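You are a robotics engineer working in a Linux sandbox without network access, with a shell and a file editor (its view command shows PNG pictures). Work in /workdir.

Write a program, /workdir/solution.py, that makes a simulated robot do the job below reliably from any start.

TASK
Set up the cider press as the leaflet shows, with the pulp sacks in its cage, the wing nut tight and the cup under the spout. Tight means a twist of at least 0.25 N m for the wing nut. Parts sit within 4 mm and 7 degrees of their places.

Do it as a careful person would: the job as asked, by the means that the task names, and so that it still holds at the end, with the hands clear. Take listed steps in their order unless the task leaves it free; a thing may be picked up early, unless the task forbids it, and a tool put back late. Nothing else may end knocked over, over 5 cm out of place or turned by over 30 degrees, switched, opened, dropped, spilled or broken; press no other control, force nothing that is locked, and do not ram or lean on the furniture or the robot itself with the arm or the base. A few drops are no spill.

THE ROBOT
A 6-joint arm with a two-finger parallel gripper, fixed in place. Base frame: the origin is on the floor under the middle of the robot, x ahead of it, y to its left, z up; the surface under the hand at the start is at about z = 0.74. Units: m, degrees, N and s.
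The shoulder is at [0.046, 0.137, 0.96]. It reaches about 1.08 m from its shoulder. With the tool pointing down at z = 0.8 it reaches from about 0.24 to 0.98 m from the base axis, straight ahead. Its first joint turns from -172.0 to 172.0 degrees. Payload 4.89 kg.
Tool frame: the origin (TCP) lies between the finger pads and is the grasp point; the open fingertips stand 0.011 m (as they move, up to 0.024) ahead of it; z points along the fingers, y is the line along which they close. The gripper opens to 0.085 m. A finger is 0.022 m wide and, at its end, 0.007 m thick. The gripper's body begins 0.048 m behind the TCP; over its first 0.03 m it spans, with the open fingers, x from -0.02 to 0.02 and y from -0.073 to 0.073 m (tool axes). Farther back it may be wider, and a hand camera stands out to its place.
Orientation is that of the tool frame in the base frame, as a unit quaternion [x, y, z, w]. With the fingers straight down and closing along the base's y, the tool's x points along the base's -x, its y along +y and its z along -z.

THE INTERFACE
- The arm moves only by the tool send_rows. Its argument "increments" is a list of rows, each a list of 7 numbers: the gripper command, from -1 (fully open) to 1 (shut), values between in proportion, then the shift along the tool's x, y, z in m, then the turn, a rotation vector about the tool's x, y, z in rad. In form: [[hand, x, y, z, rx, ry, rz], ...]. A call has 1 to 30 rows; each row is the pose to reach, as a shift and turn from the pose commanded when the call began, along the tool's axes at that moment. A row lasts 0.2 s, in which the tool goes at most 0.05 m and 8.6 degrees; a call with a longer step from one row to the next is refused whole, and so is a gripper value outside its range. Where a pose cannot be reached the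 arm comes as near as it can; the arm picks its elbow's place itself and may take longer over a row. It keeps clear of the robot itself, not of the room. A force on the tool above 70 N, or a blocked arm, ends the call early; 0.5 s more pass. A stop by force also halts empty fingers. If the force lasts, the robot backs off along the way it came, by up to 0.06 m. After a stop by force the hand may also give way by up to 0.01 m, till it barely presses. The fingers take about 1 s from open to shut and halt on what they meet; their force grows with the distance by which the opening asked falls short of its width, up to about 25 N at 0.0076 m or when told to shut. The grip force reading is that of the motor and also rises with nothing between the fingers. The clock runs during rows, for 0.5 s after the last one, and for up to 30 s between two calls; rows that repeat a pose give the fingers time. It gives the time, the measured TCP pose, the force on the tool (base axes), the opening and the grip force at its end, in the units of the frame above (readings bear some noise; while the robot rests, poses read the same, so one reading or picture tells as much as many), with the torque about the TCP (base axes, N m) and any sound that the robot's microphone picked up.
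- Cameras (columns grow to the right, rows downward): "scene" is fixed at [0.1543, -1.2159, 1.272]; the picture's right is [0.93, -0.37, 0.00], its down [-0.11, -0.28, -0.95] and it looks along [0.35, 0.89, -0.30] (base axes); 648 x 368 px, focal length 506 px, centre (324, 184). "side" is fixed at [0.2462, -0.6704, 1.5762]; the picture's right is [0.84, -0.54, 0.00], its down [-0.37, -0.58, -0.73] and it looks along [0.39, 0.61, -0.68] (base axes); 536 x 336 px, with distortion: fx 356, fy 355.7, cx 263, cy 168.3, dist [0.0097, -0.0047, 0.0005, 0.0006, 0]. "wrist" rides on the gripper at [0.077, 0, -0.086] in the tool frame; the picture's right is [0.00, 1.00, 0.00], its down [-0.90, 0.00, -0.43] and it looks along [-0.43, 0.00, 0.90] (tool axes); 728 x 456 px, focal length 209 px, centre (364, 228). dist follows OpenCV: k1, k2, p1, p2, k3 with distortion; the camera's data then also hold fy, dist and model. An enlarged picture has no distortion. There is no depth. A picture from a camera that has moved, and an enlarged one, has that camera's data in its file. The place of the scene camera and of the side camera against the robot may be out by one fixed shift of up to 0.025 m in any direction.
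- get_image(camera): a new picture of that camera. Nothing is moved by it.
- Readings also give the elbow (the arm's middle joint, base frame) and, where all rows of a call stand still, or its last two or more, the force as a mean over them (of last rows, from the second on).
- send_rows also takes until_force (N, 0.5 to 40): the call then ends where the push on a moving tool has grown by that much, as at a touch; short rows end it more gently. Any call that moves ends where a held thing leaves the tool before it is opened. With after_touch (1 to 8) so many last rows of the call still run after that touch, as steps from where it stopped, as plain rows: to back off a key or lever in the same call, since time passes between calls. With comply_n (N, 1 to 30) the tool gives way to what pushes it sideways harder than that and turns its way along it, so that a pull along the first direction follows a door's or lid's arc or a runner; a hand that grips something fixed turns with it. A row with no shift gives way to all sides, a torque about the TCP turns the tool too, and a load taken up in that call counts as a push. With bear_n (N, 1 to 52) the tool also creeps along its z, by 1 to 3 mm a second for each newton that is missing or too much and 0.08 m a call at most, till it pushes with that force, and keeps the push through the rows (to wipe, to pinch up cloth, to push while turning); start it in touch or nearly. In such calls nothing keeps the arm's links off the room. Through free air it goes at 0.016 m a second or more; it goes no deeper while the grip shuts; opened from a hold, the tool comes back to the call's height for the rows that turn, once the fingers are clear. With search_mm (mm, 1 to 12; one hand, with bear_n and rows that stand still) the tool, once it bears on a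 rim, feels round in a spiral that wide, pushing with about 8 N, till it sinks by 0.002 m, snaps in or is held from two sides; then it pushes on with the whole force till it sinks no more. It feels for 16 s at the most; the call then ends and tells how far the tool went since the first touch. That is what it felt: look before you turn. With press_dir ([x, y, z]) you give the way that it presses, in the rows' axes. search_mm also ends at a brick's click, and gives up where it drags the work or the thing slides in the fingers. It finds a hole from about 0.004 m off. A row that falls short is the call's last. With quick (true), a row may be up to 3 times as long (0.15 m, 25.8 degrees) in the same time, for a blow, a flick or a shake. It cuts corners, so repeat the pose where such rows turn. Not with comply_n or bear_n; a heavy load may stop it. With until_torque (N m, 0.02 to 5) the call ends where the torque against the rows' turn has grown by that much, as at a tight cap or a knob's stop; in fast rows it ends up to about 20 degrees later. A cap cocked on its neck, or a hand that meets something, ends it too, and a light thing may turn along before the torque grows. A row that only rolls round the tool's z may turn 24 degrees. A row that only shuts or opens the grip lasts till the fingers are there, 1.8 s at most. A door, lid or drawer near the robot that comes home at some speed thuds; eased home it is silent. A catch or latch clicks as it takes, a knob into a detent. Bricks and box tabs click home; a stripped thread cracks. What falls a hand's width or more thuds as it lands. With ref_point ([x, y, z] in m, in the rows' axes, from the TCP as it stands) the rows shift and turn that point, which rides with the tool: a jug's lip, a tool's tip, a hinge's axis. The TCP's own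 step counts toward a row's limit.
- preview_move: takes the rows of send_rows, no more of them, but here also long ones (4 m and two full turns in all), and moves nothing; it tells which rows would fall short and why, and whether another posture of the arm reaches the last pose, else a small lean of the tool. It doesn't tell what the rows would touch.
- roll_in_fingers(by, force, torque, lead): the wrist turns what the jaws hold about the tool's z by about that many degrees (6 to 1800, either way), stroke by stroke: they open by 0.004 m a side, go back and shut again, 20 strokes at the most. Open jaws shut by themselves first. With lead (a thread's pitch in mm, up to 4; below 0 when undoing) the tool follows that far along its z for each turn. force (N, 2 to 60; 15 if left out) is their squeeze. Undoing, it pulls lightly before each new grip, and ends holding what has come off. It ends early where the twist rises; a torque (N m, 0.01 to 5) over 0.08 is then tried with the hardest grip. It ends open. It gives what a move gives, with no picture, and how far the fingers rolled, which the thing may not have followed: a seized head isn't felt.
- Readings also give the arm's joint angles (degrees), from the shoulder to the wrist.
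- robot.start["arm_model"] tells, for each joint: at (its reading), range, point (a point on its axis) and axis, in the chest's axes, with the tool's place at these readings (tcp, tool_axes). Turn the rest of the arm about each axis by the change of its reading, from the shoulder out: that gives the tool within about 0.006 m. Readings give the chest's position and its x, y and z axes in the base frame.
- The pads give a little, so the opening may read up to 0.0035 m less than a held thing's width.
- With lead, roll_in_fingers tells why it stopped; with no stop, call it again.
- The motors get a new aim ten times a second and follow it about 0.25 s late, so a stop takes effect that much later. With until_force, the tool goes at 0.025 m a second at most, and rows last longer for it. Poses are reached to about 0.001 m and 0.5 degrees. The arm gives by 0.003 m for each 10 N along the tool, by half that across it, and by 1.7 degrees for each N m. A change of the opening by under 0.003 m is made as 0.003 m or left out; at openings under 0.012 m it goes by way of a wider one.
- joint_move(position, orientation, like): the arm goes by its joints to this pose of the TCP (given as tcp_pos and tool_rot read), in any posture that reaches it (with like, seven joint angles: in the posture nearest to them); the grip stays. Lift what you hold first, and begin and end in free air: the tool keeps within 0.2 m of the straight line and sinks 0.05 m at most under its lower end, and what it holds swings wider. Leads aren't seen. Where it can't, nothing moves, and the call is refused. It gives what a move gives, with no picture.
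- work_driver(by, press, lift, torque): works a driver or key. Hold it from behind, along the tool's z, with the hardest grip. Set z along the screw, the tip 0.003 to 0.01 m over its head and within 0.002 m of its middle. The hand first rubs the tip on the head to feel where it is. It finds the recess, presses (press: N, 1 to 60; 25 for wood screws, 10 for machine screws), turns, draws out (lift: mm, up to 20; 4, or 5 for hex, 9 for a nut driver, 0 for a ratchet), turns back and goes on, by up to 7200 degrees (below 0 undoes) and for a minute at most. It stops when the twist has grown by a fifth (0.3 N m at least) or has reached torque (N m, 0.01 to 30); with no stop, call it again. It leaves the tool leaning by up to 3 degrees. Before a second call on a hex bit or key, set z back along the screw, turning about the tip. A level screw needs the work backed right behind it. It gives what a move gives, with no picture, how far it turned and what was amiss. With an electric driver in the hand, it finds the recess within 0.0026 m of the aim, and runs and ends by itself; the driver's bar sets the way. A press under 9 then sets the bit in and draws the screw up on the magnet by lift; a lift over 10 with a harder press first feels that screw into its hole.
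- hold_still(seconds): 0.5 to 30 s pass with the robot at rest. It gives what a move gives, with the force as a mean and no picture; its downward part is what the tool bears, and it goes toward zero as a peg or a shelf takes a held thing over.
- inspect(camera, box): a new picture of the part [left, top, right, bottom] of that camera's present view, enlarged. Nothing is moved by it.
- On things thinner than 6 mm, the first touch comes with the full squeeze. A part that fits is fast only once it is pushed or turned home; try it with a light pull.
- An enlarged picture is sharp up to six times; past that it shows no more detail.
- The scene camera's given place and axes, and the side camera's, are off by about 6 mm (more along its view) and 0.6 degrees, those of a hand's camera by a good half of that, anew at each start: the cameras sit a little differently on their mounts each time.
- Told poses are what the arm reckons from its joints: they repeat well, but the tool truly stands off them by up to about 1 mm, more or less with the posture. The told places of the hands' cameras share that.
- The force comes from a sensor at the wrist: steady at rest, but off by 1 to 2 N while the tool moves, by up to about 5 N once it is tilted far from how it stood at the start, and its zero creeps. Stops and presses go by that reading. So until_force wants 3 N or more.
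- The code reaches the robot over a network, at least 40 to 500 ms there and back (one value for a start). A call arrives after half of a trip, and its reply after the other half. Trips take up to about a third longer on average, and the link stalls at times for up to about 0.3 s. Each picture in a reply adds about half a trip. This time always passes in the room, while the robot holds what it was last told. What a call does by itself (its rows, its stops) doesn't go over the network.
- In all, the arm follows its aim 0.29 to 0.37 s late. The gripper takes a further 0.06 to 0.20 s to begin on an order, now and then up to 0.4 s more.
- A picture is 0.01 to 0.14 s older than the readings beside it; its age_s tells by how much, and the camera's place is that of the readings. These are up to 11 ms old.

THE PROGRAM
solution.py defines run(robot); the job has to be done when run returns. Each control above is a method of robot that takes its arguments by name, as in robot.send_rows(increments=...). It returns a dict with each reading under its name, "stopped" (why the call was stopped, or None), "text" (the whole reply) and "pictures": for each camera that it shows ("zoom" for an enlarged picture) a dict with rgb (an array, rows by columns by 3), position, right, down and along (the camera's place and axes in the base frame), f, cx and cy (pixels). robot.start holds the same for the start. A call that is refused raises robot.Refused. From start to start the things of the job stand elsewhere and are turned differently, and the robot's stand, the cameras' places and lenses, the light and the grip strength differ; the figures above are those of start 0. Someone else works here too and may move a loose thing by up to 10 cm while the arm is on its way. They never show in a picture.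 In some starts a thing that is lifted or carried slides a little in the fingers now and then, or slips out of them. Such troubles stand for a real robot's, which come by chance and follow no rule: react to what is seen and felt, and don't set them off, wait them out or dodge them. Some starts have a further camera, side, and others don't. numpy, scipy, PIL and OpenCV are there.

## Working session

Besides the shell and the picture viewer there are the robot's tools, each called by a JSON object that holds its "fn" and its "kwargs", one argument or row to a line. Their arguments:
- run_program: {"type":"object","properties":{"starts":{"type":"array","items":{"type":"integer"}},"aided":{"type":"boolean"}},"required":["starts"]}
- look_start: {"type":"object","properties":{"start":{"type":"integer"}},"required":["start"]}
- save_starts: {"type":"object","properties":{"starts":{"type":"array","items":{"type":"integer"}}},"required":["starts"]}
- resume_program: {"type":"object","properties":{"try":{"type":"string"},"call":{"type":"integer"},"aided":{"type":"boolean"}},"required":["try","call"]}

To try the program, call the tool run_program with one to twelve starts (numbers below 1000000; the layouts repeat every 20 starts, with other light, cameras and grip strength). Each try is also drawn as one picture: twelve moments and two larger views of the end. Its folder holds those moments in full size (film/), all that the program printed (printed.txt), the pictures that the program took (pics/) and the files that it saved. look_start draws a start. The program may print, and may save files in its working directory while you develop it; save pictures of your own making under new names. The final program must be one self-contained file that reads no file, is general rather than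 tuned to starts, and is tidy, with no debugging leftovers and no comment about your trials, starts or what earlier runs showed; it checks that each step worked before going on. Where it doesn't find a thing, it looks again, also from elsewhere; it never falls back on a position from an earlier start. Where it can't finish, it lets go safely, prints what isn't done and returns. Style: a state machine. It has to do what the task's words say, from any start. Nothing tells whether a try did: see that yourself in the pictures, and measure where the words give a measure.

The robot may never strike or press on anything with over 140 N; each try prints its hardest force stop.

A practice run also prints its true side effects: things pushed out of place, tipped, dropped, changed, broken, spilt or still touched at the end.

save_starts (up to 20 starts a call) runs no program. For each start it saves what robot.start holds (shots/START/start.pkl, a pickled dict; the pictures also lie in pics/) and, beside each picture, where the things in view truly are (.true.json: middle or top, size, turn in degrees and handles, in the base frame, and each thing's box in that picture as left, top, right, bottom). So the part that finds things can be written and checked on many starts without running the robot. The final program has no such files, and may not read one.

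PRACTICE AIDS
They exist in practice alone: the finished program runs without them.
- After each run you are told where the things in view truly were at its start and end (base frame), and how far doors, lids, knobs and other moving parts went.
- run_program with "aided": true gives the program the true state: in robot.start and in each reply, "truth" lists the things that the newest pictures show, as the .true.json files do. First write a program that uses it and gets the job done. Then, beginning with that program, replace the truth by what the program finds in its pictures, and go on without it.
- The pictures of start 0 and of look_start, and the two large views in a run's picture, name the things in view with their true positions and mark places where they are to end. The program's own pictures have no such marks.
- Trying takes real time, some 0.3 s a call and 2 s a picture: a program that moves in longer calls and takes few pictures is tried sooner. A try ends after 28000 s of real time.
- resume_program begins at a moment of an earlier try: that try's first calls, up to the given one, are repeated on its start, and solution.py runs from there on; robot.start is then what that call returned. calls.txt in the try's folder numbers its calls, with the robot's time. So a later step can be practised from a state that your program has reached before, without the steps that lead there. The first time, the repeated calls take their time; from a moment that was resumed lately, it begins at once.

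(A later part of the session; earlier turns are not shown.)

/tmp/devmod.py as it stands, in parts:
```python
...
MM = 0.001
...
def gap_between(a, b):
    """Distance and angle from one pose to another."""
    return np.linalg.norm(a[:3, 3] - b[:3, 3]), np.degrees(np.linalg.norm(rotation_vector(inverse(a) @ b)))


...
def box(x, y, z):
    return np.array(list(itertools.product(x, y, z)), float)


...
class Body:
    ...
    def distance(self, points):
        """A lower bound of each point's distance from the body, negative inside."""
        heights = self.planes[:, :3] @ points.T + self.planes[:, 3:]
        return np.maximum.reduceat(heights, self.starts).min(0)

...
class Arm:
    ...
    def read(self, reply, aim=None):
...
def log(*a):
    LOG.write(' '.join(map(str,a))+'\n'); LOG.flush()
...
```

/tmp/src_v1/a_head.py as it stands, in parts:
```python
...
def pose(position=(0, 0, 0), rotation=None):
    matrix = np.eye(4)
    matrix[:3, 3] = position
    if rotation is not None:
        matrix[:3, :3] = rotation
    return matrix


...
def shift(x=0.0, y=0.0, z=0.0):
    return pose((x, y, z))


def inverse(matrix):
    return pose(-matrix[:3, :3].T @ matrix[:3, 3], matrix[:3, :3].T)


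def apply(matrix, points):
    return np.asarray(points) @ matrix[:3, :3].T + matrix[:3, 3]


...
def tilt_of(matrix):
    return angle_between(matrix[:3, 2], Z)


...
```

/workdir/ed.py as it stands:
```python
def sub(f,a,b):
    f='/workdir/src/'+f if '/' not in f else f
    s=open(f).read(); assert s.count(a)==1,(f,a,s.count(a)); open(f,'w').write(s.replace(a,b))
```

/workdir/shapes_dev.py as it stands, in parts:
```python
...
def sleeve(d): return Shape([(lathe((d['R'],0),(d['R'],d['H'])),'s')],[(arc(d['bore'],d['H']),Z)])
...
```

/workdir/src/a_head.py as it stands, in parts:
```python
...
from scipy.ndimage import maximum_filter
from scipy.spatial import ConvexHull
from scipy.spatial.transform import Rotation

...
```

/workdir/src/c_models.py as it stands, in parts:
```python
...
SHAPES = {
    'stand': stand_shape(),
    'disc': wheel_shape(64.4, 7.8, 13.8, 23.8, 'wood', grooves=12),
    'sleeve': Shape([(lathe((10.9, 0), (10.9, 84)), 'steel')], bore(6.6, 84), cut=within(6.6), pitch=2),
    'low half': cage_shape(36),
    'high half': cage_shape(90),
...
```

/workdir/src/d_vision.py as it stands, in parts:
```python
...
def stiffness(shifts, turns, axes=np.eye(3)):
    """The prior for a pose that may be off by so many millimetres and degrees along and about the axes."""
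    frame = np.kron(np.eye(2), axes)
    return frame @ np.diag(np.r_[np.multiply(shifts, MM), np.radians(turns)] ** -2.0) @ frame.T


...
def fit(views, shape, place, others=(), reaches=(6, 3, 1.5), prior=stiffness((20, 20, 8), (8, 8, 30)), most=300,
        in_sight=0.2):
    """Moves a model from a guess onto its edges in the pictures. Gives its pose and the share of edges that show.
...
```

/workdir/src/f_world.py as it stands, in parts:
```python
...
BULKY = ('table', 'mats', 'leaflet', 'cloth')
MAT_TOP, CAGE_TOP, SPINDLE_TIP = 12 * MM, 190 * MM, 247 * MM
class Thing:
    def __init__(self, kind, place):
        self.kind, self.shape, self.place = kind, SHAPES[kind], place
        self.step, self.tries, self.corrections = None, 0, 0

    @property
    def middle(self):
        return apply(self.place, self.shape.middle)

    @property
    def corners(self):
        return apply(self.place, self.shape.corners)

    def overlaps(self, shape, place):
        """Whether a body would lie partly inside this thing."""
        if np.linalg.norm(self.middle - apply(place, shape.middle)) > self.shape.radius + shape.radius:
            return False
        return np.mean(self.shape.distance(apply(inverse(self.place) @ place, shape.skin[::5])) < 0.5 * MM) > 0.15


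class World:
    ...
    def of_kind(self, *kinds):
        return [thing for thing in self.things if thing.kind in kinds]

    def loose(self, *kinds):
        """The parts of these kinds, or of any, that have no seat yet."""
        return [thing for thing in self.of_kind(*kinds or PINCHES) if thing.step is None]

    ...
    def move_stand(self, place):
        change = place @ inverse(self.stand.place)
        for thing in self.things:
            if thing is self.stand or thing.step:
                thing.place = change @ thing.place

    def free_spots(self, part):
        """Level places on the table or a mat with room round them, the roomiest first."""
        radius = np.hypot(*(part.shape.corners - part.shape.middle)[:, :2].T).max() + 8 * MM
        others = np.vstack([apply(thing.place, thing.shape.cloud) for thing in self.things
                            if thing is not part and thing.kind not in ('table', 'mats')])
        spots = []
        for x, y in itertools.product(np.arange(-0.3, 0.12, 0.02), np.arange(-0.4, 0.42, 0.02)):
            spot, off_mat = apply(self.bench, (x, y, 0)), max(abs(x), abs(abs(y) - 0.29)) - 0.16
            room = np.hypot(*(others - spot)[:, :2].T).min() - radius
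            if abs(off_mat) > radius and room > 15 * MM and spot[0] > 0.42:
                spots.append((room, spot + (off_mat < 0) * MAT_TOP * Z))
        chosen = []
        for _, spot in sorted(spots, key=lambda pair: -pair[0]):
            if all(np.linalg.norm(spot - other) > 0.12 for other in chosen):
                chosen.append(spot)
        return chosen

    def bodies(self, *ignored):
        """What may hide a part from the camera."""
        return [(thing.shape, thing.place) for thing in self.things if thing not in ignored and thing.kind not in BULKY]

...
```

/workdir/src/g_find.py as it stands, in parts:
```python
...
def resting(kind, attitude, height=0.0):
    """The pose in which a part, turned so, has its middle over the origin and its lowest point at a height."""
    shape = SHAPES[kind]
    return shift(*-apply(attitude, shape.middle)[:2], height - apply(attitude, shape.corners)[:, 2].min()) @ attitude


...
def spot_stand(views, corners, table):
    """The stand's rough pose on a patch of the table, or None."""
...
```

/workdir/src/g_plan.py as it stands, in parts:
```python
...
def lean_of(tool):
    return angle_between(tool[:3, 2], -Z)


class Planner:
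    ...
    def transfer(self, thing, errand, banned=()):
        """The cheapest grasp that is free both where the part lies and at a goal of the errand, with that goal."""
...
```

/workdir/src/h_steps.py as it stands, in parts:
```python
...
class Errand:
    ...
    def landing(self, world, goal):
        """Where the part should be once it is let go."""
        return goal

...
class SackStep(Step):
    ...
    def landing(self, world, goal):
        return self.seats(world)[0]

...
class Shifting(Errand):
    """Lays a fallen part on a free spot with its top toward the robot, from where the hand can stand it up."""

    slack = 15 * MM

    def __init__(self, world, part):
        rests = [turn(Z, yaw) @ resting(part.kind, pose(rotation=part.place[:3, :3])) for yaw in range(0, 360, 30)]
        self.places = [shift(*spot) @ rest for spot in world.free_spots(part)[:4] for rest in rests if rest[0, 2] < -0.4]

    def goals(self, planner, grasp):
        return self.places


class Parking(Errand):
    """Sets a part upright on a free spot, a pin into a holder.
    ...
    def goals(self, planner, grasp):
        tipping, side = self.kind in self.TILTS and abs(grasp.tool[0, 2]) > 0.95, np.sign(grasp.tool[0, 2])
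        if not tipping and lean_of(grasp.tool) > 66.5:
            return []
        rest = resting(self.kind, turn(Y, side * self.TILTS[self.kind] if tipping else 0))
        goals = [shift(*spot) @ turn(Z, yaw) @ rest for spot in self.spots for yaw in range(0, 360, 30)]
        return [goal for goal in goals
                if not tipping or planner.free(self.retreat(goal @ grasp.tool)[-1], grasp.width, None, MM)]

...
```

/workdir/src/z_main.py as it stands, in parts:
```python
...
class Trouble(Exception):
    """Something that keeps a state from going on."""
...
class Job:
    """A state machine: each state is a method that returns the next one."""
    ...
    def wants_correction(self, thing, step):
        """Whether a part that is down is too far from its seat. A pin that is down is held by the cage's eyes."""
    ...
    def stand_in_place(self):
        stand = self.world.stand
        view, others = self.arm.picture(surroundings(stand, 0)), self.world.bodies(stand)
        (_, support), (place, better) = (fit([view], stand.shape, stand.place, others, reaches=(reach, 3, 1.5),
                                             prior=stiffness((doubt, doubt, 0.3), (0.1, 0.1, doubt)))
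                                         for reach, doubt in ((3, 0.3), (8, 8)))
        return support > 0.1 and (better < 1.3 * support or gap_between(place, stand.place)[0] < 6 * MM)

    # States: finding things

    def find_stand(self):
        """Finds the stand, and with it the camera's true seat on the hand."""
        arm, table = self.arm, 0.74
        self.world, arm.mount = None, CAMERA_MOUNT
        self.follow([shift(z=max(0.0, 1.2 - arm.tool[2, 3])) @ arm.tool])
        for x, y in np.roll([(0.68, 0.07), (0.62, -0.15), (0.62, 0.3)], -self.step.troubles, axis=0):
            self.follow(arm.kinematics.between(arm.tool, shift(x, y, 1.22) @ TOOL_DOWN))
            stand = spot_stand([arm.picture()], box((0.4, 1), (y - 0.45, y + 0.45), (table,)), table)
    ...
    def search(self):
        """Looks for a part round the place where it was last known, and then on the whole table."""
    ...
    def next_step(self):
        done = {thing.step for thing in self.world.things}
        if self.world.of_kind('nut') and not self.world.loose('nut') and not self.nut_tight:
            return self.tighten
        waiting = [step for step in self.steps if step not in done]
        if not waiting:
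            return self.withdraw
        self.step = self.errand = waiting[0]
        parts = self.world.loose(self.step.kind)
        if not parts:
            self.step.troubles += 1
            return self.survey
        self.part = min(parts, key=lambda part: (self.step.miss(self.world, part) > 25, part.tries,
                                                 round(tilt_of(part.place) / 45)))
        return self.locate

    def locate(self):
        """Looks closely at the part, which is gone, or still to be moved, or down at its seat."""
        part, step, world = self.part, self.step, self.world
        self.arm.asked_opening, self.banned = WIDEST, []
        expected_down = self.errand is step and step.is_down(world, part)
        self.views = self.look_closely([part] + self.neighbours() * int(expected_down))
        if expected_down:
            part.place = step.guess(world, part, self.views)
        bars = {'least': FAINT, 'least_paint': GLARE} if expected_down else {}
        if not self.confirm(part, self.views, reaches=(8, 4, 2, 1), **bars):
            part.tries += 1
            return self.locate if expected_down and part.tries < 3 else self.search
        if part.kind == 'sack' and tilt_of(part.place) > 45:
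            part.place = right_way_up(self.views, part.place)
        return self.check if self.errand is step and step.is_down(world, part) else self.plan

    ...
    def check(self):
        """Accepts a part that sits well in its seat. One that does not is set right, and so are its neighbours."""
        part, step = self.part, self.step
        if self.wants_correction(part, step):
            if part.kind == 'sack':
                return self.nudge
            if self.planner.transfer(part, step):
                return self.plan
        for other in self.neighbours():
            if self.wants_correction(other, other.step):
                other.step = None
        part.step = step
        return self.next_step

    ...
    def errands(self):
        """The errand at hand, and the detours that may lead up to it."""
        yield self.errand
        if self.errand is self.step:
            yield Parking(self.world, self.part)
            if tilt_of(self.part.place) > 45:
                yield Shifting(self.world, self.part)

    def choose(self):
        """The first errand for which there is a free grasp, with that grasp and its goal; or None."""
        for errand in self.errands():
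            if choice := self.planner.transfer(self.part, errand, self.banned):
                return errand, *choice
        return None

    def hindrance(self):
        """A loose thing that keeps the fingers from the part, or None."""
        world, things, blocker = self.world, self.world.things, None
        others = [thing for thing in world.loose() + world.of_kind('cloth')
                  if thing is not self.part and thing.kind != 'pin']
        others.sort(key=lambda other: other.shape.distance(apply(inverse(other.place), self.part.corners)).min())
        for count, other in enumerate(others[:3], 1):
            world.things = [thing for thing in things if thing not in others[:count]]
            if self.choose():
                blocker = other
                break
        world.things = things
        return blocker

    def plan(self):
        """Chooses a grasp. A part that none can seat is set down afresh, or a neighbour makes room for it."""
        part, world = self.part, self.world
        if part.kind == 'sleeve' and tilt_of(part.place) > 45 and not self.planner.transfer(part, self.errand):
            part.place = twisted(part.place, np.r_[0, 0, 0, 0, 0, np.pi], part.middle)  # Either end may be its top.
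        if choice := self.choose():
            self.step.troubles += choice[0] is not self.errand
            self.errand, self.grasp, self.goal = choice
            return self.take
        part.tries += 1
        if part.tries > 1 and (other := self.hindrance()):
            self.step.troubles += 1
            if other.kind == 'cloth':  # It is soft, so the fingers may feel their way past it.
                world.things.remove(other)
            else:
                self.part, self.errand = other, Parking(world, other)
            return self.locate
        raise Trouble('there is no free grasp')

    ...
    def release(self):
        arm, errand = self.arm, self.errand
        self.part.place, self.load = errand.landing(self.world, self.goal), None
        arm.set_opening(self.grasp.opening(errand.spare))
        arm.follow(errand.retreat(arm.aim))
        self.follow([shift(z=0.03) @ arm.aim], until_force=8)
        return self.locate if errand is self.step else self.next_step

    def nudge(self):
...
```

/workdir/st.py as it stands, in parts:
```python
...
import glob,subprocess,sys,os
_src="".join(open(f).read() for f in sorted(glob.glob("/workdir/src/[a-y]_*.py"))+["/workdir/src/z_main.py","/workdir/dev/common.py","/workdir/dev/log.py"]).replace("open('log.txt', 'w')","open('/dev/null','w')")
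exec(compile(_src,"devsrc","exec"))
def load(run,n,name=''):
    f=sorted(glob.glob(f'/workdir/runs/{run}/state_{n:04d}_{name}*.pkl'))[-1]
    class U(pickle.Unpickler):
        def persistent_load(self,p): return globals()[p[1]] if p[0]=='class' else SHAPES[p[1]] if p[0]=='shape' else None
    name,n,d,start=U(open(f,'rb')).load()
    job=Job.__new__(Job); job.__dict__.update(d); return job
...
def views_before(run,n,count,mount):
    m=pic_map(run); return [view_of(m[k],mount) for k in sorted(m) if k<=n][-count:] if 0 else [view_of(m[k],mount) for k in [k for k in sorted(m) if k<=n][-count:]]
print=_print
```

```bash
cd /workdir; for r in 032_start72 032_start77; do echo "--- $r"; grep -n 'grasp lean\|fit#.*half\|found\|>>' runs/$r/log.txt | sed -n '/half: DROP/,$p' | cut -c1-140 | grep -v ' x1 \| x4 ' | head -48; done
```

```text
--- 032_start72
190:>>! low-eyed cage half: DROP 134
200:>  fit#207 low half x2 0.00 NO moved [ 2.7  0.1 -6.7] 2deg | truth d[-122.5   -6.4   20.5] yaw 5 tilt 0/90
205:>  fit#216 high half x3 0.49 moved [ 0.3 -0.4 -0.5] 0deg | truth d[-1.7 -0.3 -0.1] yaw -0 tilt 0/0
208:>  found low half[838, 464, 782]/90
213:>  fit#222 low half x2 0.45 moved [0.2 0.2 1.2] 0deg | truth d[-0.4  0.2  1.4] yaw 5 tilt 90/90
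215:>>! low-eyed cage half: there is no free grasp
224:>  fit#234 low half x2 0.47 moved [ 0.4  0.1 -0.1] 0deg | truth d[-0.   0.2  1.4] yaw 5 tilt 90/90
232:>  grasp lean 0/0 at [-0.   0.  46.9] Parking
259:>  fit#265 low half x2 0.48 moved [ 0.1  0.1 -0.5] 0deg | truth d[0.  0.4 0.8] yaw 5 tilt 90/90
264:>  fit#271 high half x2 0.63 moved [ 0.2 -0.1 -0.1] 0deg | truth d[-1.5 -0.4 -0.1] yaw -0 tilt 0/0
266:>>! low-eyed cage half: there is no free grasp
275:>  fit#283 low half x2 0.45 moved [-0.5 -0.1  0. ] 0deg | truth d[-0.4  0.3  0.9] yaw 5 tilt 90/90
281:>  fit#292 high half x3 0.64 moved [-0.3  0.   0.2] 0deg | truth d[-1.7 -0.4  0.1] yaw -0 tilt 0/0
283:>>! low-eyed cage half: there is no free grasp
292:>  fit#304 low half x2 0.47 moved [0.5 0.  0.2] 0deg | truth d[0.1 0.3 1.1] yaw 5 tilt 90/90
298:>  fit#313 high half x3 0.62 moved [0.1 0.1 0.1] 0deg | truth d[-1.6 -0.3  0.2] yaw -0 tilt 0/0
300:>>! low-eyed cage half: there is no free grasp
309:>  fit#325 low half x2 0.47 moved [-0.3 -0.1 -0.1] 0deg | truth d[-0.2  0.2  1. ] yaw 5 tilt 90/90
315:>  fit#334 high half x3 0.62 moved [ 0.2 -0.2 -0.6] 0deg | truth d[-1.5 -0.5 -0.3] yaw -0 tilt 0/0
317:>>! low-eyed cage half: there is no free grasp
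320:>>! Not done: the low-eyed cage half is not in place; the high-eyed cage half is not in place; the left cage pin is not in place; the ri
--- 032_start77
357:>>! low-eyed cage half: DROP 107
366:>  fit#354 low half x2 0.02 NO moved [-1.5  3.2  6.3] 2deg | truth d[-20.3   1.2   0.2] yaw -2 tilt 0/0
371:>  fit#363 high half x3 0.45 moved [-0.2 -0.4 -0.4] 0deg | truth d[-0.9 -0.3 -0.3] yaw -0 tilt 0/0
372:>  found low half[738, 388, 802]/0
377:>  fit#369 low half x2 0.51 moved [ 0.2  0.7 -0. ] 0deg | truth d[-0.3 -0.3 -0.1] yaw -0 tilt 0/0
380:>  grasp lean 10/10 at [ 71.4  -3.2 101.8] CageStep
383:>  fit#372 low half x3 0.51 moved [-0.1  0.1  0.6] 0deg | truth d[-0.4 -0.3  0.5] yaw -0 tilt 0/0
390:>>! low-eyed cage half: DROP 97
399:>  fit#390 low half x2 0.00 NO moved [ 4.5 -3.5  4.5] 2deg | truth d[-123.4  -11.3   20.5] yaw -2 tilt 0/90
404:>  fit#399 high half x3 0.44 moved [-0.2  0.1 -0. ] 0deg | truth d[-1.1 -0.2 -0.4] yaw -0 tilt 0/0
405:>  found low half[863, 399, 783]/90
410:>  fit#405 low half x2 0.45 moved [0.1 0.6 0.3] 0deg | truth d[0.7 0.1 1.1] yaw -5 tilt 90/90
412:>>! low-eyed cage half: there is no free grasp
421:>  fit#417 low half x2 0.46 moved [ 0.1 -0.2  0. ] 0deg | truth d[ 0.9 -0.1  1.1] yaw -5 tilt 90/90
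426:>  fit#423 high half x2 0.54 moved [ 0.9  0.1 -0.1] 0deg | truth d[-0.1 -0.1 -0.4] yaw -0 tilt 0/0
429:>  grasp lean 0/0 at [ 71.4  -0.  100.3] Parking
432:>  fit#426 high half x3 0.53 moved [-0.1  0.1  0.6] 0deg | truth d[-0.3  0.1  0.1] yaw -0 tilt 0/0
457:>  fit#449 low half x2 0.40 moved [ 0.5  0.3 -0.7] 0deg | truth d[1.3 0.3 0.4] yaw -5 tilt 90/90
462:>  fit#455 high half x2 0.53 moved [ 0.8  0.3 -0.6] 0deg | truth d[ 0.2 -0.1 -0.4] yaw -0 tilt 0/0
465:>  grasp lean 0/0 at [ 71.4  -0.  100.3] Parking
468:>  fit#458 high half x3 0.54 moved [-0.1  0.   0.5] 0deg | truth d[ 0.1 -0.1  0.1] yaw -0 tilt 0/0
491:>  fit#479 low half x2 0.45 moved [-0.5 -0.1  0.5] 0deg | truth d[0.8 0.2 0.8] yaw -5 tilt 90/90
496:>  fit#485 high half x2 0.55 moved [ 1.9 -0.9 -0.4] 0deg | truth d[-0.6 -0.3 -0.2] yaw 0 tilt 0/0
499:>  grasp lean 0/0 at [ 71.4  -0.  100.3] Parking
502:>  fit#488 high half x3 0.56 moved [-0.1  0.   0.5] 0deg | truth d[-0.7 -0.3  0.3] yaw 0 tilt 0/0
525:>  fit#509 low half x2 0.45 moved [-0.1 -0.2  0.3] 0deg | truth d[ 0.8 -0.   1.1] yaw -5 tilt 90/90
530:>  fit#515 high half x2 0.51 moved [ 1.2 -0.6 -0.5] 0deg | truth d[-0.4 -0.  -0.3] yaw 0 tilt 0/0
533:>  grasp lean 0/0 at [ 71.4  -0.  100.3] Parking
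536:>  fit#518 high half x3 0.52 moved [-0.1  0.1  0.5] 0deg | truth d[-0.4  0.1  0.2] yaw 0 tilt 0/0
559:>  fit#539 low half x2 0.45 moved [ 0.   0.2 -0.2] 0deg | truth d[0.8 0.2 0.9] yaw -5 tilt 90/90
564:>  fit#545 high half x2 0.54 moved [ 1.  -1.  -0.6] 0deg | truth d[-0.5 -0.4 -0.4] yaw -0 tilt 0/0
567:>  grasp lean 0/0 at [ 71.4  -0.  100.3] Parking
570:>  fit#548 high half x3 0.54 moved [-0.1  0.1  0.5] 0deg | truth d[-0.6 -0.3  0.1] yaw -0 tilt 0/0
593:>  fit#569 low half x2 0.45 moved [ 0.1 -0.2  0.3] 0deg | truth d[0.8 0.  1.1] yaw -5 tilt 90/90
598:>  fit#575 high half x2 0.55 moved [ 1.  -0.  -0.2] 0deg | truth d[-0.5 -0.4 -0. ] yaw -0 tilt 0/0
601:>  grasp lean 0/0 at [ 71.4  -0.  100.3] Parking
604:>  fit#578 high half x3 0.55 moved [-0.1  0.1  0.5] 0deg | truth d[-0.6 -0.4  0.4] yaw -0 tilt 0/0
627:>  fit#599 low half x2 0.43 moved [ 0.   0.1 -0.7] 0deg | truth d[0.9 0.1 0.5] yaw -5 tilt 90/90
632:>  fit#605 high half x2 0.54 moved [ 1.8 -1.  -0.6] 0deg | truth d[-0.7 -0.5 -0.5] yaw 0 tilt 0/0
635:>  grasp lean 0/0 at [ 71.4  -0.  100.3] Parking
638:>  fit#608 high half x3 0.55 moved [-0.   0.1  0.4] 0deg | truth d[-0.7 -0.3 -0.1] yaw 0 tilt 0/0
661:>  fit#629 low half x2 0.44 moved [0.1 0.  0.1] 0deg | truth d[0.9 0.1 0.6] yaw -5 tilt 90/90
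666:>  fit#635 high half x2 0.56 moved [ 1.6 -0.4 -0.3] 0deg | truth d[ 0.   0.2 -0.1] yaw -0 tilt 0/0
669:>  grasp lean 0/0 at [ 71.4  -0.  100.3] Parking
672:>  fit#638 high half x3 0.55 moved [-0.1  0.1  0.4] 0deg | truth d[-0.   0.3  0.3] yaw -0 tilt 0/0
695:>  fit#659 low half x2 0.43 moved [0.  0.1 0.2] 0deg | truth d[1.  0.2 0.8] yaw -5 tilt 90/90
699:>>! Not done: the low-eyed cage half is not in place; the high-eyed cage half is not in place; the left cage pin is not in place; the ri
```

```bash
cd /workdir && grep -n 'stopped\|>>' runs/032_start77/log.txt | cut -c1-190 | head -40; grep -n 'grasp lean\|found\|>>' runs/032_start77/log.txt | head -24 | cut -c1-150
```

```text
48:  #68 t162 send29 {'until_force': 4} p[626.1  41.2 865. ] F[-1.1 -1.8  0.8] T[0.14, -0.03, 0.07] gap27.2 g26 stopped in row 28: the force on the tool changed by as much as was asked; the 
61:>> drain disc: miss 0.21 TRUE [ 0.5 -0.2  0.1] yaw -1 tilt 0 t176
80:>>! spindle sleeve: DROP 110
102:>>! spindle sleeve: DROP 92
125:>>! spindle sleeve: DROP 100
153:>>! spindle sleeve: there is no free grasp
183:  #197 t385 send24 {'until_force': 4} p[ 402.5 -259.3  768.1] F[-0.8 -0.1  1.3] T[0.07, -0.15, 0.02] gap20.4 g26 stopped in row 23: the force on the tool changed by as much as was asked;
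217:  #228 t450 send24 {'until_force': 4} p[625.5  61.6 975. ] F[-0.8  2.1  0. ] T[-0.07, 0.11, -0.01] gap20.4 g26 stopped in row 4: the force on the tool changed by as much as was asked; th
221:  #231 t454 send30 {'until_force': 4} p[626.1  61.8 977.4] F[-3.4  4.2  0. ] T[0.01, 0.11, 0.0] gap20.4 g25 stopped in row 3: the force on the tool changed by as much as was asked; the c
225:  #234 t458 send30 {'until_force': 4} p[625.9  61.7 978.9] F[-4.   2.3  0. ] T[-0.03, 0.13, -0.06] gap20.4 g25 stopped in row 3: the force on the tool changed by as much as was asked; th
229:  #237 t463 send30 {'until_force': 4} p[625.7  61.6 977. ] F[-3.7  2.7 -0.3] T[-0.15, 0.16, -0.07] gap20.4 g26 stopped in row 6: the force on the tool changed by as much as was asked; th
233:  #240 t467 send30 {'until_force': 4} p[625.1  61.3 975.1] F[-1.4  2.2  1.5] T[-0.01, 0.08, 0.06] gap20.4 g26 stopped in row 7: the force on the tool changed by as much as was asked; the
237:  #243 t472 send30 {'until_force': 4} p[625.1  60.9 976.2] F[ 0.4  4.8 -0.9] T[-0.16, 0.09, 0.0] gap20.4 g26 stopped in row 4: the force on the tool changed by as much as was asked; the 
241:  #246 t475 send30 {'until_force': 4} p[625.1  61.  977.7] F[-0.8  3.4 -0.1] T[-0.21, 0.02, -0.01] gap20.4 g26 stopped in row 3: the force on the tool changed by as much as was asked; th
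244:  #248 t478 send1 {'until_force': 8} p[626.1  61.5 980.1] F[-1.8  2.4  1. ] T[-0.11, 0.02, 0.07] gap20.4 g26 stopped in row 1: the force on the tool changed by as much as was asked; the 
245:  #249 t479 send30 {'until_force': 4} p[626.2  61.6 980. ] F[-5.   2.5  1. ] T[-0.11, 0.05, 0.0] gap20.4 g26 stopped in row 2: the force on the tool changed by as much as was asked; the 
249:  #252 t483 send30 {'until_force': 4} p[626.4  62.1 981.9] F[-9.1 -1.   0.6] T[-0.12, 0.16, -0.19] gap20.4 g26 stopped in row 3: the force on the tool changed by as much as was asked; th
253:  #255 t488 send30 {'until_force': 4} p[626.4  62.3 982.3] F[-5.3 -0.3 -0.7] T[-0.34, 0.0, -0.07] gap20.4 g26 stopped in row 4: the force on the tool changed by as much as was asked; the
256:  #257 t490 send1 {'until_force': 8} p[625.8  62.7 984.4] F[-1.  -1.1 -0.3] T[-0.26, 0.11, 0.0] gap20.4 g26 stopped in row 1: the force on the tool changed by as much as was asked; the c
257:  #258 t492 send30 {'until_force': 4} p[625.3  62.5 984.1] F[ 2.1 -3.4  0.8] T[-0.13, 0.04, 0.01] gap20.4 g26 stopped in row 2: the force on the tool changed by as much as was asked; the
261:  #261 t496 send30 {'until_force': 4} p[624.4  62.2 985.6] F[ 6.  -2.1 -1.5] T[0.07, 0.07, 0.19] gap20.4 g26 stopped in row 4: the force on the tool changed by as much as was asked; the 
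265:  #264 t500 send30 {'until_force': 4} p[624.3  61.5 987.7] F[ 7.8  4.7 -2.4] T[-0.14, 0.02, 0.15] gap20.4 g26 stopped in row 4: the force on the tool changed by as much as was asked; the
269:  #267 t504 send30 {'until_force': 4} p[625.6  58.9 989.5] F[-0.5  1.8  0.8] T[-0.05, 0.07, 0.05] gap20.4 g26 stopped in row 4: the force on the tool changed by as much as was asked; the
274:  #271 t515 send7 {'until_force': 4} p[626.3  58.5 938.2] F[-0.5  1.8  1.5] T[-0.13, 0.03, 0.04] gap20.4 g26 stopped in row 6: the force on the tool changed by as much as was asked; the 
287:>> spindle sleeve: miss 1.02 TRUE [-0.5 -0.6  0. ] yaw 0 tilt 180 t535
299:  #292 t554 send3 {'until_force': 4} p[637.8  42.1 947.4] F[-0.6 -0.8 -0.1] T[0.05, -0.14, -0.03] gap20.4 g26 stopped in row 3: the force on the tool changed by as much as was asked; the
300:  #293 t556 send4 {'until_force': 4} p[637.7  41.9 945.9] F[-0.4 -0.2  1.6] T[-0.01, -0.09, -0.02] gap20.4 g26 stopped in row 4: the force on the tool changed by as much as was asked; th
313:>> spindle sleeve: miss 0.82 TRUE [-1.5  0.5  0. ] yaw 0 tilt 180 t573
325:  #314 t592 send3 {'until_force': 4} p[635.9  44.3 946. ] F[ 0.3 -0.2  1.6] T[-0.07, -0.02, 0.01] gap20.4 g26 stopped in row 3: the force on the tool changed by as much as was asked; the
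326:  #315 t594 send4 {'until_force': 4} p[635.9  44.4 944.4] F[ 0.3 -0.4  1.7] T[0.02, -0.01, 0.01] gap20.4 g26 stopped in row 4: the force on the tool changed by as much as was asked; the 
339:>> spindle sleeve: miss 0.68 TRUE [-1.5  0.5  0. ] yaw 0 tilt 180 t610
357:>>! low-eyed cage half: DROP 107
390:>>! low-eyed cage half: DROP 97
412:>>! low-eyed cage half: there is no free grasp
447:  #440 t806 send24 {'until_force': 4} p[657.7 385.1 861.8] F[0.7 0.  1. ] T[-0.03, 0.06, 0.02] gap10.8 g25 stopped in row 23: the force on the tool changed by as much as was asked; the c
481:  #470 t863 send24 {'until_force': 4} p[658.5 384.2 852.5] F[-0.1 -0.3  0.2] T[0.05, 0.0, 0.02] gap10.8 g26 stopped in row 23: the force on the tool changed by as much as was asked; the 
515:  #500 t920 send24 {'until_force': 4} p[658.2 384.9 853. ] F[ 0.3 -1.4  1.2] T[0.16, 0.01, 0.02] gap10.8 g26 stopped in row 23: the force on the tool changed by as much as was asked; the
549:  #530 t978 send24 {'until_force': 4} p[658.  383.9 852.6] F[ 0.1 -0.7  0.5] T[0.09, -0.05, 0.0] gap10.8 g26 stopped in row 23: the force on the tool changed by as much as was asked; the
583:  #560 t1034 send24 {'until_force': 4} p[657.6 389.4 857.8] F[ 1.1  0.1 -0.3] T[-0.02, 0.11, -0.03] gap10.4 g26 stopped in row 19: the force on the tool changed by as much as was asked; 
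617:  #590 t1091 send24 {'until_force': 4} p[658.3 384.3 853.8] F[0.7 0.1 0.6] T[0.02, 0.09, 0.0] gap10.8 g26 stopped in row 22: the force on the tool changed by as much as was asked; the co
20:>  found disc[705, -160, 764]/1 plate[729, -301, 763]/1 high half[601, 389, 802]/0 low half[719, 389, 802]/0 plank[514, -320, 768]/0 plank[565, -16
28:>  grasp lean 40/40 at [-9.9 -5.7 34.7] Step
61:>> drain disc: miss 0.21 TRUE [ 0.5 -0.2  0.1] yaw -1 tilt 0 t176
70:>  grasp lean 0/0 at [-0.   0.  90.1] Step
80:>>! spindle sleeve: DROP 110
92:>  grasp lean 0/0 at [-0.   0.  90.1] Step
102:>>! spindle sleeve: DROP 92
115:>  grasp lean 0/0 at [-0.   0.  90.1] Step
125:>>! spindle sleeve: DROP 100
146:>  found sleeve[605, 259, 762]/91
153:>>! spindle sleeve: there is no free grasp
166:>  grasp lean 0/0 at [-16.6   0.   72. ] Shifting
197:>  grasp lean 40/50 at [-18.    0.   83.6] Step
287:>> spindle sleeve: miss 1.02 TRUE [-0.5 -0.6  0. ] yaw 0 tilt 180 t535
290:>  grasp lean 10/10 at [ 3.1  0.  91.6] Step
313:>> spindle sleeve: miss 0.82 TRUE [-1.5  0.5  0. ] yaw 0 tilt 180 t573
316:>  grasp lean 0/0 at [-0.   0.  90.1] Step
339:>> spindle sleeve: miss 0.68 TRUE [-1.5  0.5  0. ] yaw 0 tilt 180 t610
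347:>  grasp lean 10/10 at [ 71.4   3.2 101.8] CageStep
357:>>! low-eyed cage half: DROP 107
372:>  found low half[738, 388, 802]/0
380:>  grasp lean 10/10 at [ 71.4  -3.2 101.8] CageStep
390:>>! low-eyed cage half: DROP 97
405:>  found low half[863, 399, 783]/90
```

```bash
cd /workdir && export OMP_NUM_THREADS=1 && cat > t1.py <<'E'
exec(open('st.py').read())
SHAPES['mat']=SHAPES['mats']
level = stiffness((10, 10, 0.3), (0.05, 0.05, 10))
for run in ['026_start49','026_start57','028_start63','028_start66','028_start79','032_start77']:
    L=open(f'runs/{run}/log.txt').read(); out=[]
    for m in re.finditer(r'== locate ([\w -]+) #(\d+) t\d+\n(?:(?!==).*\n)*?>  fit#(\d+) ([\w ]+) x(\d) .*\n== check',L):
        job=load(run,int(m[2]),'locate'); views=views_before(run,int(m[3]),int(m[5]),job.arm.mount)
        w=job.world; st=w.stand
        others=[(t.shape,t.place) for t in w.things if t is not st and t.kind not in BULKY+('mat',)]
        p,s=fit(views,st.shape,st.place,others,prior=level); g=gap_between(p,st.place)
        out.append(f'{m[4][:4]} {s:.2f} {g[0]/MM:.1f} {g[1]:.1f}')
    print(run,' | '.join(out))
E
timeout 570 python3 -u t1.py
```

```text
026_start49 disc 0.74 0.2 0.4 | slee 0.68 0.6 0.3 | low  0.68 0.2 0.2 | high 0.61 0.4 0.1 | pin 0.40 0.8 0.6 | pin 0.42 0.3 0.4 | sack 0.45 0.7 0.9 | sack 0.33 0.2 0.3 | sack 0.59 0.2 0.1 | sack 0.59 0.3 0.1 | sack 0.59 0.2 0.2 | sack 0.59 0.2 0.1 | sack 0.63 0.2 0.2 | sack 0.60 0.2 0.1 | sack 0.62 0.2 0.1 | plan 0.64 0.4 0.5 | plan 0.61 0.2 0.2 | bloc 0.60 0.3 0.1 | bloc 0.59 0.3 0.5 | plat 0.64 0.3 0.1 | nut 0.16 1.1 0.0 | cup 0.37 1.2 0.0
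026_start57 disc 0.59 1.2 0.2 | slee 0.51 1.0 0.1 | low  0.52 0.8 0.0 | high 0.63 0.1 0.3 | pin 0.46 1.7 0.2 | pin 0.47 1.9 0.6 | sack 0.45 0.9 0.2 | sack 0.53 0.4 0.1 | sack 0.58 0.3 0.0 | plan 0.60 0.8 0.1 | plan 0.59 0.5 0.2 | bloc 0.60 0.8 0.1 | bloc 0.59 0.2 0.1 | plat 0.65 0.4 0.0 | nut 0.13 0.3 0.0 | cup 0.46 1.1 0.0
028_start63 disc 0.71 0.4 0.3 | slee 0.51 0.3 0.7 | low  0.56 0.6 0.2 | high 0.53 0.3 0.8 | high 0.50 0.2 0.2 | high 0.49 0.4 0.5 | high 0.50 0.5 0.2 | high 0.49 0.6 0.1 | high 0.50 0.4 0.1 | high 0.49 0.4 0.2 | pin 0.50 0.6 0.1 | low  0.52 0.6 0.2 | low  0.49 0.5 0.1 | pin 0.48 0.6 0.1 | low  0.52 0.5 0.1 | sack 0.35 0.7 0.0 | sack 0.54 0.3 0.7 | low  0.49 0.3 0.4 | low  0.52 0.5 0.1 | sack 0.52 0.5 0.3 | sack 0.47 0.6 0.2 | plan 0.53 0.4 0.3 | plan 0.50 0.7 0.2 | bloc 0.56 0.5 0.3 | bloc 0.58 0.7 0.2 | plat 0.64 0.4 0.2 | nut 0.12 0.5 0.1 | cup 0.34 1.7 0.4
028_start66 disc 0.79 0.2 0.3 | slee 0.72 0.2 0.0 | low  0.65 0.3 0.2 | high 0.66 0.2 0.3 | pin 0.62 0.2 0.4 | pin 0.63 0.1 0.3 | sack 0.68 0.2 0.4 | sack 0.66 0.3 0.3 | sack 0.62 0.3 0.2 | sack 0.63 0.3 0.2 | sack 0.65 0.2 0.3 | sack 0.67 0.2 0.3 | plan 0.63 0.2 0.3 | plan 0.65 0.2 0.3 | bloc 0.68 0.4 0.3 | bloc 0.66 0.4 0.2 | plat 0.69 0.6 0.2 | nut 0.15 0.8 0.5 | cup 0.44 0.4 0.3
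028_start79 disc 0.80 0.2 0.2 | slee 0.70 0.2 0.6 | low  0.70 0.1 0.4 | high 0.65 0.2 0.3 | pin 0.64 0.3 0.3 | pin 0.67 0.2 0.2 | sack 0.65 0.1 0.3 | sack 0.66 0.2 0.4 | sack 0.66 0.2 0.2 | sack 0.64 0.3 0.2 | high 0.67 0.2 0.2 | high 0.66 0.2 0.3 | plan 0.66 0.2 0.3 | plan 0.68 0.2 0.2 | bloc 0.71 0.4 0.2 | bloc 0.73 0.3 0.1 | plat 0.69 0.5 0.5 | nut 0.13 1.2 0.4 | cup 0.45 1.3 0.0
032_start77 disc 0.77 0.2 0.2 | slee 0.83 3.5 0.7 | slee 0.82 3.6 0.5 | slee 0.85 3.6 0.1
```

```bash
cd /workdir && export OMP_NUM_THREADS=1 && cat > e1.py <<'E'
from ed import sub
import re
s=open('src/f_world.py').read()
a=s.index('    def free_spots('); b=s.index('    def bodies(')
s=s[:a]+'''    def free_spots(self, part, rest, *ignored):
        """Frames on the table or a mat that have room for a part in a resting pose: a few for each way it may face."""
        others = KDTree(np.vstack([apply(inverse(self.bench) @ place, shape.cloud)[:, :2]
                                   for shape, place in self.bodies(*ignored)]))
        spots, frames = box(np.arange(-0.26, 0.13, 0.02), np.arange(-0.44, 0.45, 0.02), (0,)), []
        for yaw in (turn(Z, angle) for angle in range(0, 360, 30)):
            points = spots[:, None] + apply(yaw @ rest, part.shape.cloud[::1 + len(part.shape.cloud) // 120])
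            feet = abs(points[:, points[0, :, 2] < MAT_TOP + 2 * MM])
            off_mat = np.maximum(feet[..., 0], abs(feet[..., 1] - 0.29)) - 0.16
            on_mat, on_table = off_mat.max(1) < -5 * MM, off_mat.min(1) > 10 * MM
            room = others.query(points[..., :2], distance_upper_bound=0.08)[0].min(1).clip(0, 0.08)
            room *= (on_mat | on_table) & (points[..., 0].max(1) < 0.16)
            for _ in range(4):
                best = np.argmax(room)
                if room[best] > 18 * MM:
                    frames.append(self.bench @ shift(*spots[best] + on_mat[best] * MAT_TOP * Z) @ yaw)
                room *= np.linalg.norm(spots - spots[best], axis=1) > 0.1
        return frames

'''+s[b:]
open('src/f_world.py','w').write(s)
sub('a_head.py',"from scipy.spatial import ConvexHull\n","from scipy.spatial import ConvexHull, KDTree\n")
sub('h_steps.py','''    """Lays a fallen part on a free spot with its top toward the robot, from where the hand can stand it up."""

    slack = 15 * MM

    def __init__(self, world, part):
        rests = [turn(Z, yaw) @ resting(part.kind, pose(rotation=part.place[:3, :3])) for yaw in range(0, 360, 30)]
        self.places = [shift(*spot) @ rest for spot in world.free_spots(part)[:4] for rest in rests if rest[0, 2] < -0.4]
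''','''    """Lays a fallen part down where, and turned so that, the hand can stand it up."""

    slack = 15 * MM

    def __init__(self, planner, part, parking):
        rest, lying, self.places = resting(part.kind, pose(rotation=part.place[:3, :3])), part.place, []
        places = [spot @ rest for spot in planner.world.free_spots(part, rest, part)]
        for part.place in sorted(places, key=lambda place: place[0, 2])[:24]:
            if len(self.places) < 8 and planner.transfer(part, parking):
                self.places.append(part.place)
        part.place = lying
''')
sub('h_steps.py','''    def __init__(self, world, part):
        self.kind, self.spots = part.kind, world.free_spots(part)[:4]
        if part.kind in self.TILTS:
            self.spare = 3.5 * MM
        if part.kind == 'pin':
            others = [pin.middle for pin in world.of_kind('pin') if pin is not part]
            self.spots = [holder.place[:3, 3] for holder in world.of_kind('holder')
                          if all(np.linalg.norm(holder.middle - other) > 0.04 for other in others)]
''','''    def __init__(self, world, part, elsewhere=False):
        self.kind = part.kind
        if part.kind in self.TILTS:
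            self.spare = 3.5 * MM
        if part.kind == 'pin':
            others = [pin.middle for pin in world.of_kind('pin') if pin is not part]
            self.spots = [holder.place @ turn(Z, yaw) for holder in world.of_kind('holder') for yaw in range(0, 360, 30)
                          if all(np.linalg.norm(holder.middle - other) > 0.04 for other in others)]
        else:
            self.spots = world.free_spots(part, resting(part.kind, pose()), None if elsewhere else part)
''')
sub('h_steps.py','''        goals = [shift(*spot) @ turn(Z, yaw) @ rest for spot in self.spots for yaw in range(0, 360, 30)]
        return [goal for goal in goals
''','''        return [goal for goal in (spot @ rest for spot in self.spots)
''')
sub('z_main.py','''        """The errand at hand, and the detours that may lead up to it."""
        yield self.errand
        if self.errand is self.step:
            yield Parking(self.world, self.part)
            if tilt_of(self.part.place) > 45:
                yield Shifting(self.world, self.part)
''','''        """The errand at hand, and the detours that may lead up to it. A fallen part is always stood up first."""
        if self.errand is not self.step or not self.part.fallen:
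            yield self.errand
        if self.errand is self.step:
            yield (parking := Parking(self.world, self.part))
            if self.part.fallen:
                yield Shifting(self.planner, self.part, parking)
''')
sub('f_world.py','''    def overlaps(self''','''    @property
    def fallen(self):
        return tilt_of(self.place) > 45

    def overlaps(self''')
sub('z_main.py',"if part.kind == 'sack' and tilt_of(part.place) > 45:","if part.kind == 'sack' and part.fallen:")
sub('z_main.py',"round(tilt_of(part.place) / 45)))","part.fallen))")
sub('z_main.py',"if part.kind == 'sleeve' and tilt_of(part.place) > 45 and not self.planner.transfer(part, self.errand):","if part.kind == 'sleeve' and part.fallen and not self.planner.transfer(part, Parking(world, part)):")
sub('z_main.py','''        world, things, blocker = self.world, self.world.things, None
        others = [thing for thing in world.loose() + world.of_kind('cloth')
                  if thing is not self.part and thing.kind != 'pin']
        others.sort(key=lambda other: other.shape.distance(apply(inverse(other.place), self.part.corners)).min())
''','''        world, things, blocker = self.world, self.world.things, None
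        others = [thing for thing in world.loose() + world.of_kind('cloth')
                  if thing is not self.part and thing.kind != 'pin']
        others.sort(key=lambda other: other.shape.distance(apply(inverse(other.place), self.part.corners)).min())
        others = [other for other in others[:4]
                  if other.kind == 'cloth' or self.planner.transfer(other, Parking(world, other, elsewhere=True))]
''')
sub('z_main.py',"self.part, self.errand = other, Parking(world, other)","self.part, self.errand = other, Parking(world, other, elsewhere=True)")
sub('z_main.py',"        return self.locate if errand is self.step else self.next_step\n","        return self.locate if errand is self.step else self.recheck_stand\n")
sub('z_main.py','''        level = stiffness((10, 10, 0.3), (0.05, 0.05, 10))
        place, support = fit(views, stand.shape, stand.place, self.world.bodies(stand), prior=level)
        if support < 0.15:
            place = spot_stand(views, box((-0.15, 0.15), (-0.15, 0.15), (0,)) + stand.middle, self.world.table)
            if place is None:
                raise Trouble('the stand is not to be seen')
            place, _ = fit(views, stand.shape, place, prior=level)
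        if max(np.divide(gap_between(place, stand.place), (2 * MM, 1))) > 1:
            self.world.move_stand(place)
        return self.next_step
''','''        if not self.track_stand(views, 0.25):
            place = spot_stand(views, box((-0.15, 0.15), (-0.15, 0.15), (0,)) + stand.middle, self.world.table)
            if place is None:
                raise Trouble('the stand is not to be seen')
            self.world.move_stand(place)
            self.track_stand(views, 0, exact=True)
        return self.next_step
''')
sub('z_main.py','''    # States: finding things
''','''    def track_stand(self, views, least, exact=False):
        """Fits the stand anew, takes note if it has been pushed, and tells whether it could be made out."""
        stand = self.world.stand
        place, support = fit(views, stand.shape, stand.place, self.world.bodies(stand),
                             prior=stiffness((10, 10, 0.3), (0.05, 0.05, 10)))
        if support >= least and (exact or max(np.divide(gap_between(place, stand.place), (1.8 * MM, 1.2))) > 1):
            self.world.move_stand(place)
        return support >= least

    # States: finding things
''')
sub('z_main.py','''        part, step = self.part, self.step
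        if self.wants_correction(part, step):''','''        part, step = self.part, self.step
        self.track_stand(self.views, 0.48)
        if self.wants_correction(part, step):''')
E
python3 e1.py; cat > t1.py <<'E'
exec(open('st.py').read())
import time
for run,n in (('032_start72',216),('032_start77',399),('031_start71',159),('032_start77',None)):
    if n is None:
        n=int(re.search(r'== locate spindle sleeve #(\d+)',open(f'runs/{run}/log.txt').read().split('found sleeve[605')[1])[1])
    job=load(run,n,'locate'); part=job.part
    j=Job.__new__(Job); j.__dict__.update(job.__dict__); j.banned=[]
    for i in range(4):
        t=time.time(); c=j.choose()
        print(run,n,part.kind,c and (type(c[0]).__name__,round(lean_of(part.place@c[1].tool)),round(lean_of(c[2]@c[1].tool)),(apply(c[2],part.shape.middle)/MM).round(),c[2][:3,2]),f'{time.time()-t:.0f}s')
        if not c:
            t=time.time(); h=j.hindrance(); print(' hindrance',h and h.kind,f'{time.time()-t:.0f}s')
            if h is None: break
            if h.kind!='cloth':
                g,goal=j.planner.transfer(h,Parking(j.world,h,True)); h.place=goal; print('  to',h.middle/MM)
            else: j.world.things.remove(h)
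            continue
        if c[0] is j.step: break
        part.place=c[0].landing(j.world,c[2])
E
timeout 570 python3 -u t1.py
```

```text
032_start72 216 low half ('Shifting', 20, 20, array([ 359., -166.,  781.]), array([-0.9, -0.5, -0. ])) 8s
032_start72 216 low half ('Parking', 72, 20, array([359.,  74., 790.]), array([ 0., -0.,  1.])) 2s
032_start72 216 low half ('CageStep', 10, 10, array([679.,  97., 880.]), array([-0.,  0.,  1.])) 0s
032_start77 399 low half ('Shifting', 25, 25, array([ 360., -195.,  782.]), array([-0.8, -0.6, -0. ])) 7s
032_start77 399 low half ('Parking', 72, 20, array([720., 385., 802.]), array([0., 0., 1.])) 2s
032_start77 399 low half ('CageStep', 10, 10, array([670.,  45., 880.]), array([-0., -0.,  1.])) 0s
031_start71 159 sleeve None 9s
 hindrance None 32s
032_start77 160 sleeve ('Shifting', 9, 9, array([ 360., -215.,  752.]), array([-0.6, -0.8, -0. ])) 8s
032_start77 160 sleeve ('Parking', 41, 50, array([ 360., -215.,  782.]), array([0., 0., 1.])) 2s
032_start77 160 sleeve ('Step', 0, 0, array([635.,  47., 896.]), array([-0., -0.,  1.])) 2s
```

```bash
cd /workdir && export OMP_NUM_THREADS=1 && cat > e1.py <<'E'
from ed import sub
sub('f_world.py','''            room *= (on_mat | on_table) & (points[..., 0].max(1) < 0.16)
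            for _ in range(4):
                best = np.argmax(room)
''','''            room *= (on_mat | on_table) & (points[..., 0].min(1) > -0.3) & (points[..., 0].max(1) < 0.16)
            for _ in range(4):
                best = np.argmax(room - 0.01 * np.linalg.norm(spots, axis=1))
''')
E
python3 e1.py; timeout 500 python3 -u t1.py | grep -v 031; cat mkresume.py; python3 mkresume.py 032_start72:216:locate 032_start77:399:locate dev/exp3.py
```

```text
032_start72 216 low half ('Shifting', 20, 20, array([ 699., -146.,  793.]), array([ 0.5, -0.9, -0. ])) 6s
032_start72 216 low half ('Parking', 52, 40, array([399., 454., 790.]), array([ 0., -0.,  1.])) 2s
032_start72 216 low half ('CageStep', 10, 10, array([679.,  97., 880.]), array([-0.,  0.,  1.])) 0s
032_start77 399 low half ('Shifting', 25, 25, array([700., 325., 794.]), array([ 0.9, -0.4, -0. ])) 7s
032_start77 399 low half ('Parking', 31, 60, array([ 700., -195.,  802.]), array([0., 0., 1.])) 2s
032_start77 399 low half ('CageStep', 10, 10, array([670.,  45., 880.]), array([-0., -0.,  1.])) 0s
 hindrance None 30s
032_start77 160 sleeve ('Shifting', 9, 9, array([ 360., -215.,  752.]), array([-0.6, -0.8, -0. ])) 9s
032_start77 160 sleeve ('Parking', 51, 40, array([ 700., -155.,  794.]), array([0., 0., 1.])) 2s
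032_start77 160 sleeve ('Step', 0, 0, array([635.,  47., 896.]), array([-0., -0.,  1.])) 2s
# mkresume.py RUN:NNN[:state] ... [dev/extra.py]
import sys,glob,base64,zlib,subprocess,re
blobs={}
for spec in [a for a in sys.argv[1:] if not a.endswith('.py')]:
    run,n,*want=spec.split(':')
    f=[x for x in sorted(glob.glob(f'runs/{run}/state_{int(n):04d}_*.pkl')) if not want or x.endswith(want[0]+'.pkl')][-1]
    rows=[m for m in (re.match(r'  #(\d+) t(\d+) .*? p\[([^]]*)\]',l) for l in open(f'runs/{run}/log.txt')) if m and int(m[1])<=int(n)]
    key=(float(rows[-1][2]),*[float(v)/1000 for v in rows[-1][3].split()]); print(f,key)
    blobs[key]=base64.b64encode(zlib.compress(open(f,'rb').read()))
open('/tmp/res.py','w').write(f"\nRESUME={blobs!r}\n")
subprocess.run(['python3','build.py','src/z_main.py','dev/common.py','dev/log.py']+[a for a in sys.argv[1:] if a.endswith('.py')]+['/tmp/res.py'])
runs/032_start72/state_0216_locate.pkl (385.0, 0.6678999999999999, 0.4594, 1.0295)
runs/032_start77/state_0399_locate.pkl (727.0, 0.6895, 0.3911, 1.0301)
```

{"fn": "resume_program", "kwargs": {
  "try": "032_start72",
  "call": 216,
  "aided": true
}}

```text
start 72: the program ran to its end; ended at 624 s after 135 calls; force stops 0; side effects: cp sleeve was dropped, not set down; cp cage low was dropped, not set down; picture: runs/033_start72/film.png
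truly, at the start (base frame, m): cider press stand middle [0.614, 0.101, 0.863], turned -93.0 degrees; drain disc middle [0.705, -0.11, 0.764], turned -90.0 degrees; spindle sleeve middle [0.715, 0.328, 0.794], turned 175.0 degrees; low eyed cage half middle [0.718, 0.457, 0.802], turned -87.0 degrees; high eyed cage half middle [0.601, 0.452, 0.802], turned -87.0 degrees; cage pin middle [0.757, 0.278, 0.798], turned -87.0 degrees; apple pulp sack middle [0.466, 0.551, 0.787], turned -35.0 degrees; half moon plank middle [0.564, -0.112, 0.767], turned -90.0 degrees; pressing block middle [0.484, -0.112, 0.765], turned 0.0 degrees; cage pin middle [0.707, 0.275, 0.798], turned -87.0 degrees; apple pulp sack middle [0.481, 0.29, 0.787], turned 178.0 degrees; half moon plank middle [0.564, -0.278, 0.767], turned -90.0 degrees; pressing block middle [0.412, -0.336, 0.753], turned -153.0 degrees; thrust plate middle [0.73, -0.28, 0.763], turned -90.0 degrees; cider cup middle [0.598, 0.301, 0.776], turned 177.0 degrees; wing nut middle [0.64, -0.28, 0.768], turned -90.0 degrees
truly, at the end (base frame, m): cider press stand middle [0.614, 0.101, 0.863], turned -93.0 degrees; drain disc middle [0.645, 0.099, 0.842], turned -64.0 degrees; spindle sleeve middle [0.647, 0.099, 0.896], turned 127.0 degrees; low eyed cage half middle [0.853, 0.45, 0.782], turned -79.0 degrees; high eyed cage half middle [0.601, 0.452, 0.802], turned -87.0 degrees; cage pin middle [0.757, 0.278, 0.798], turned -87.0 degrees; apple pulp sack middle [0.466, 0.551, 0.787], turned -35.0 degrees; half moon plank middle [0.564, -0.112, 0.767], turned -90.0 degrees; pressing block middle [0.484, -0.112, 0.765], turned 0.0 degrees; cage pin middle [0.707, 0.275, 0.798], turned -87.0 degrees; apple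 pulp sack middle [0.481, 0.29, 0.787], turned 178.0 degrees; half moon plank middle [0.564, -0.278, 0.767], turned -90.0 degrees; pressing block middle [0.412, -0.336, 0.753], turned -153.0 degrees; thrust plate middle [0.73, -0.28, 0.763], turned -90.0 degrees; cider cup middle [0.598, 0.301, 0.776], turned 177.0 degrees; wing nut middle [0.64, -0.28, 0.768], turned -90.0 degrees
low-eyed cage half: the fingers have not closed on the part
low-eyed cage half: there is no free way
low-eyed cage half: there is no free way
low-eyed cage half: the fingers have not closed on the part
Not done: the low-eyed cage half is not in place; the high-eyed cage half is not in place; the left cage pin is not in place; the right cage pin is not in place; the far pulp sack is not in place; the near pulp sack is not in place; the far plank is not in place; the near plank is not in place; the left block is not in place; the right block is not in place; the thrust plate is not in place; the wing nut is not in place; the cup is not in place; the wing nut is not tight
```

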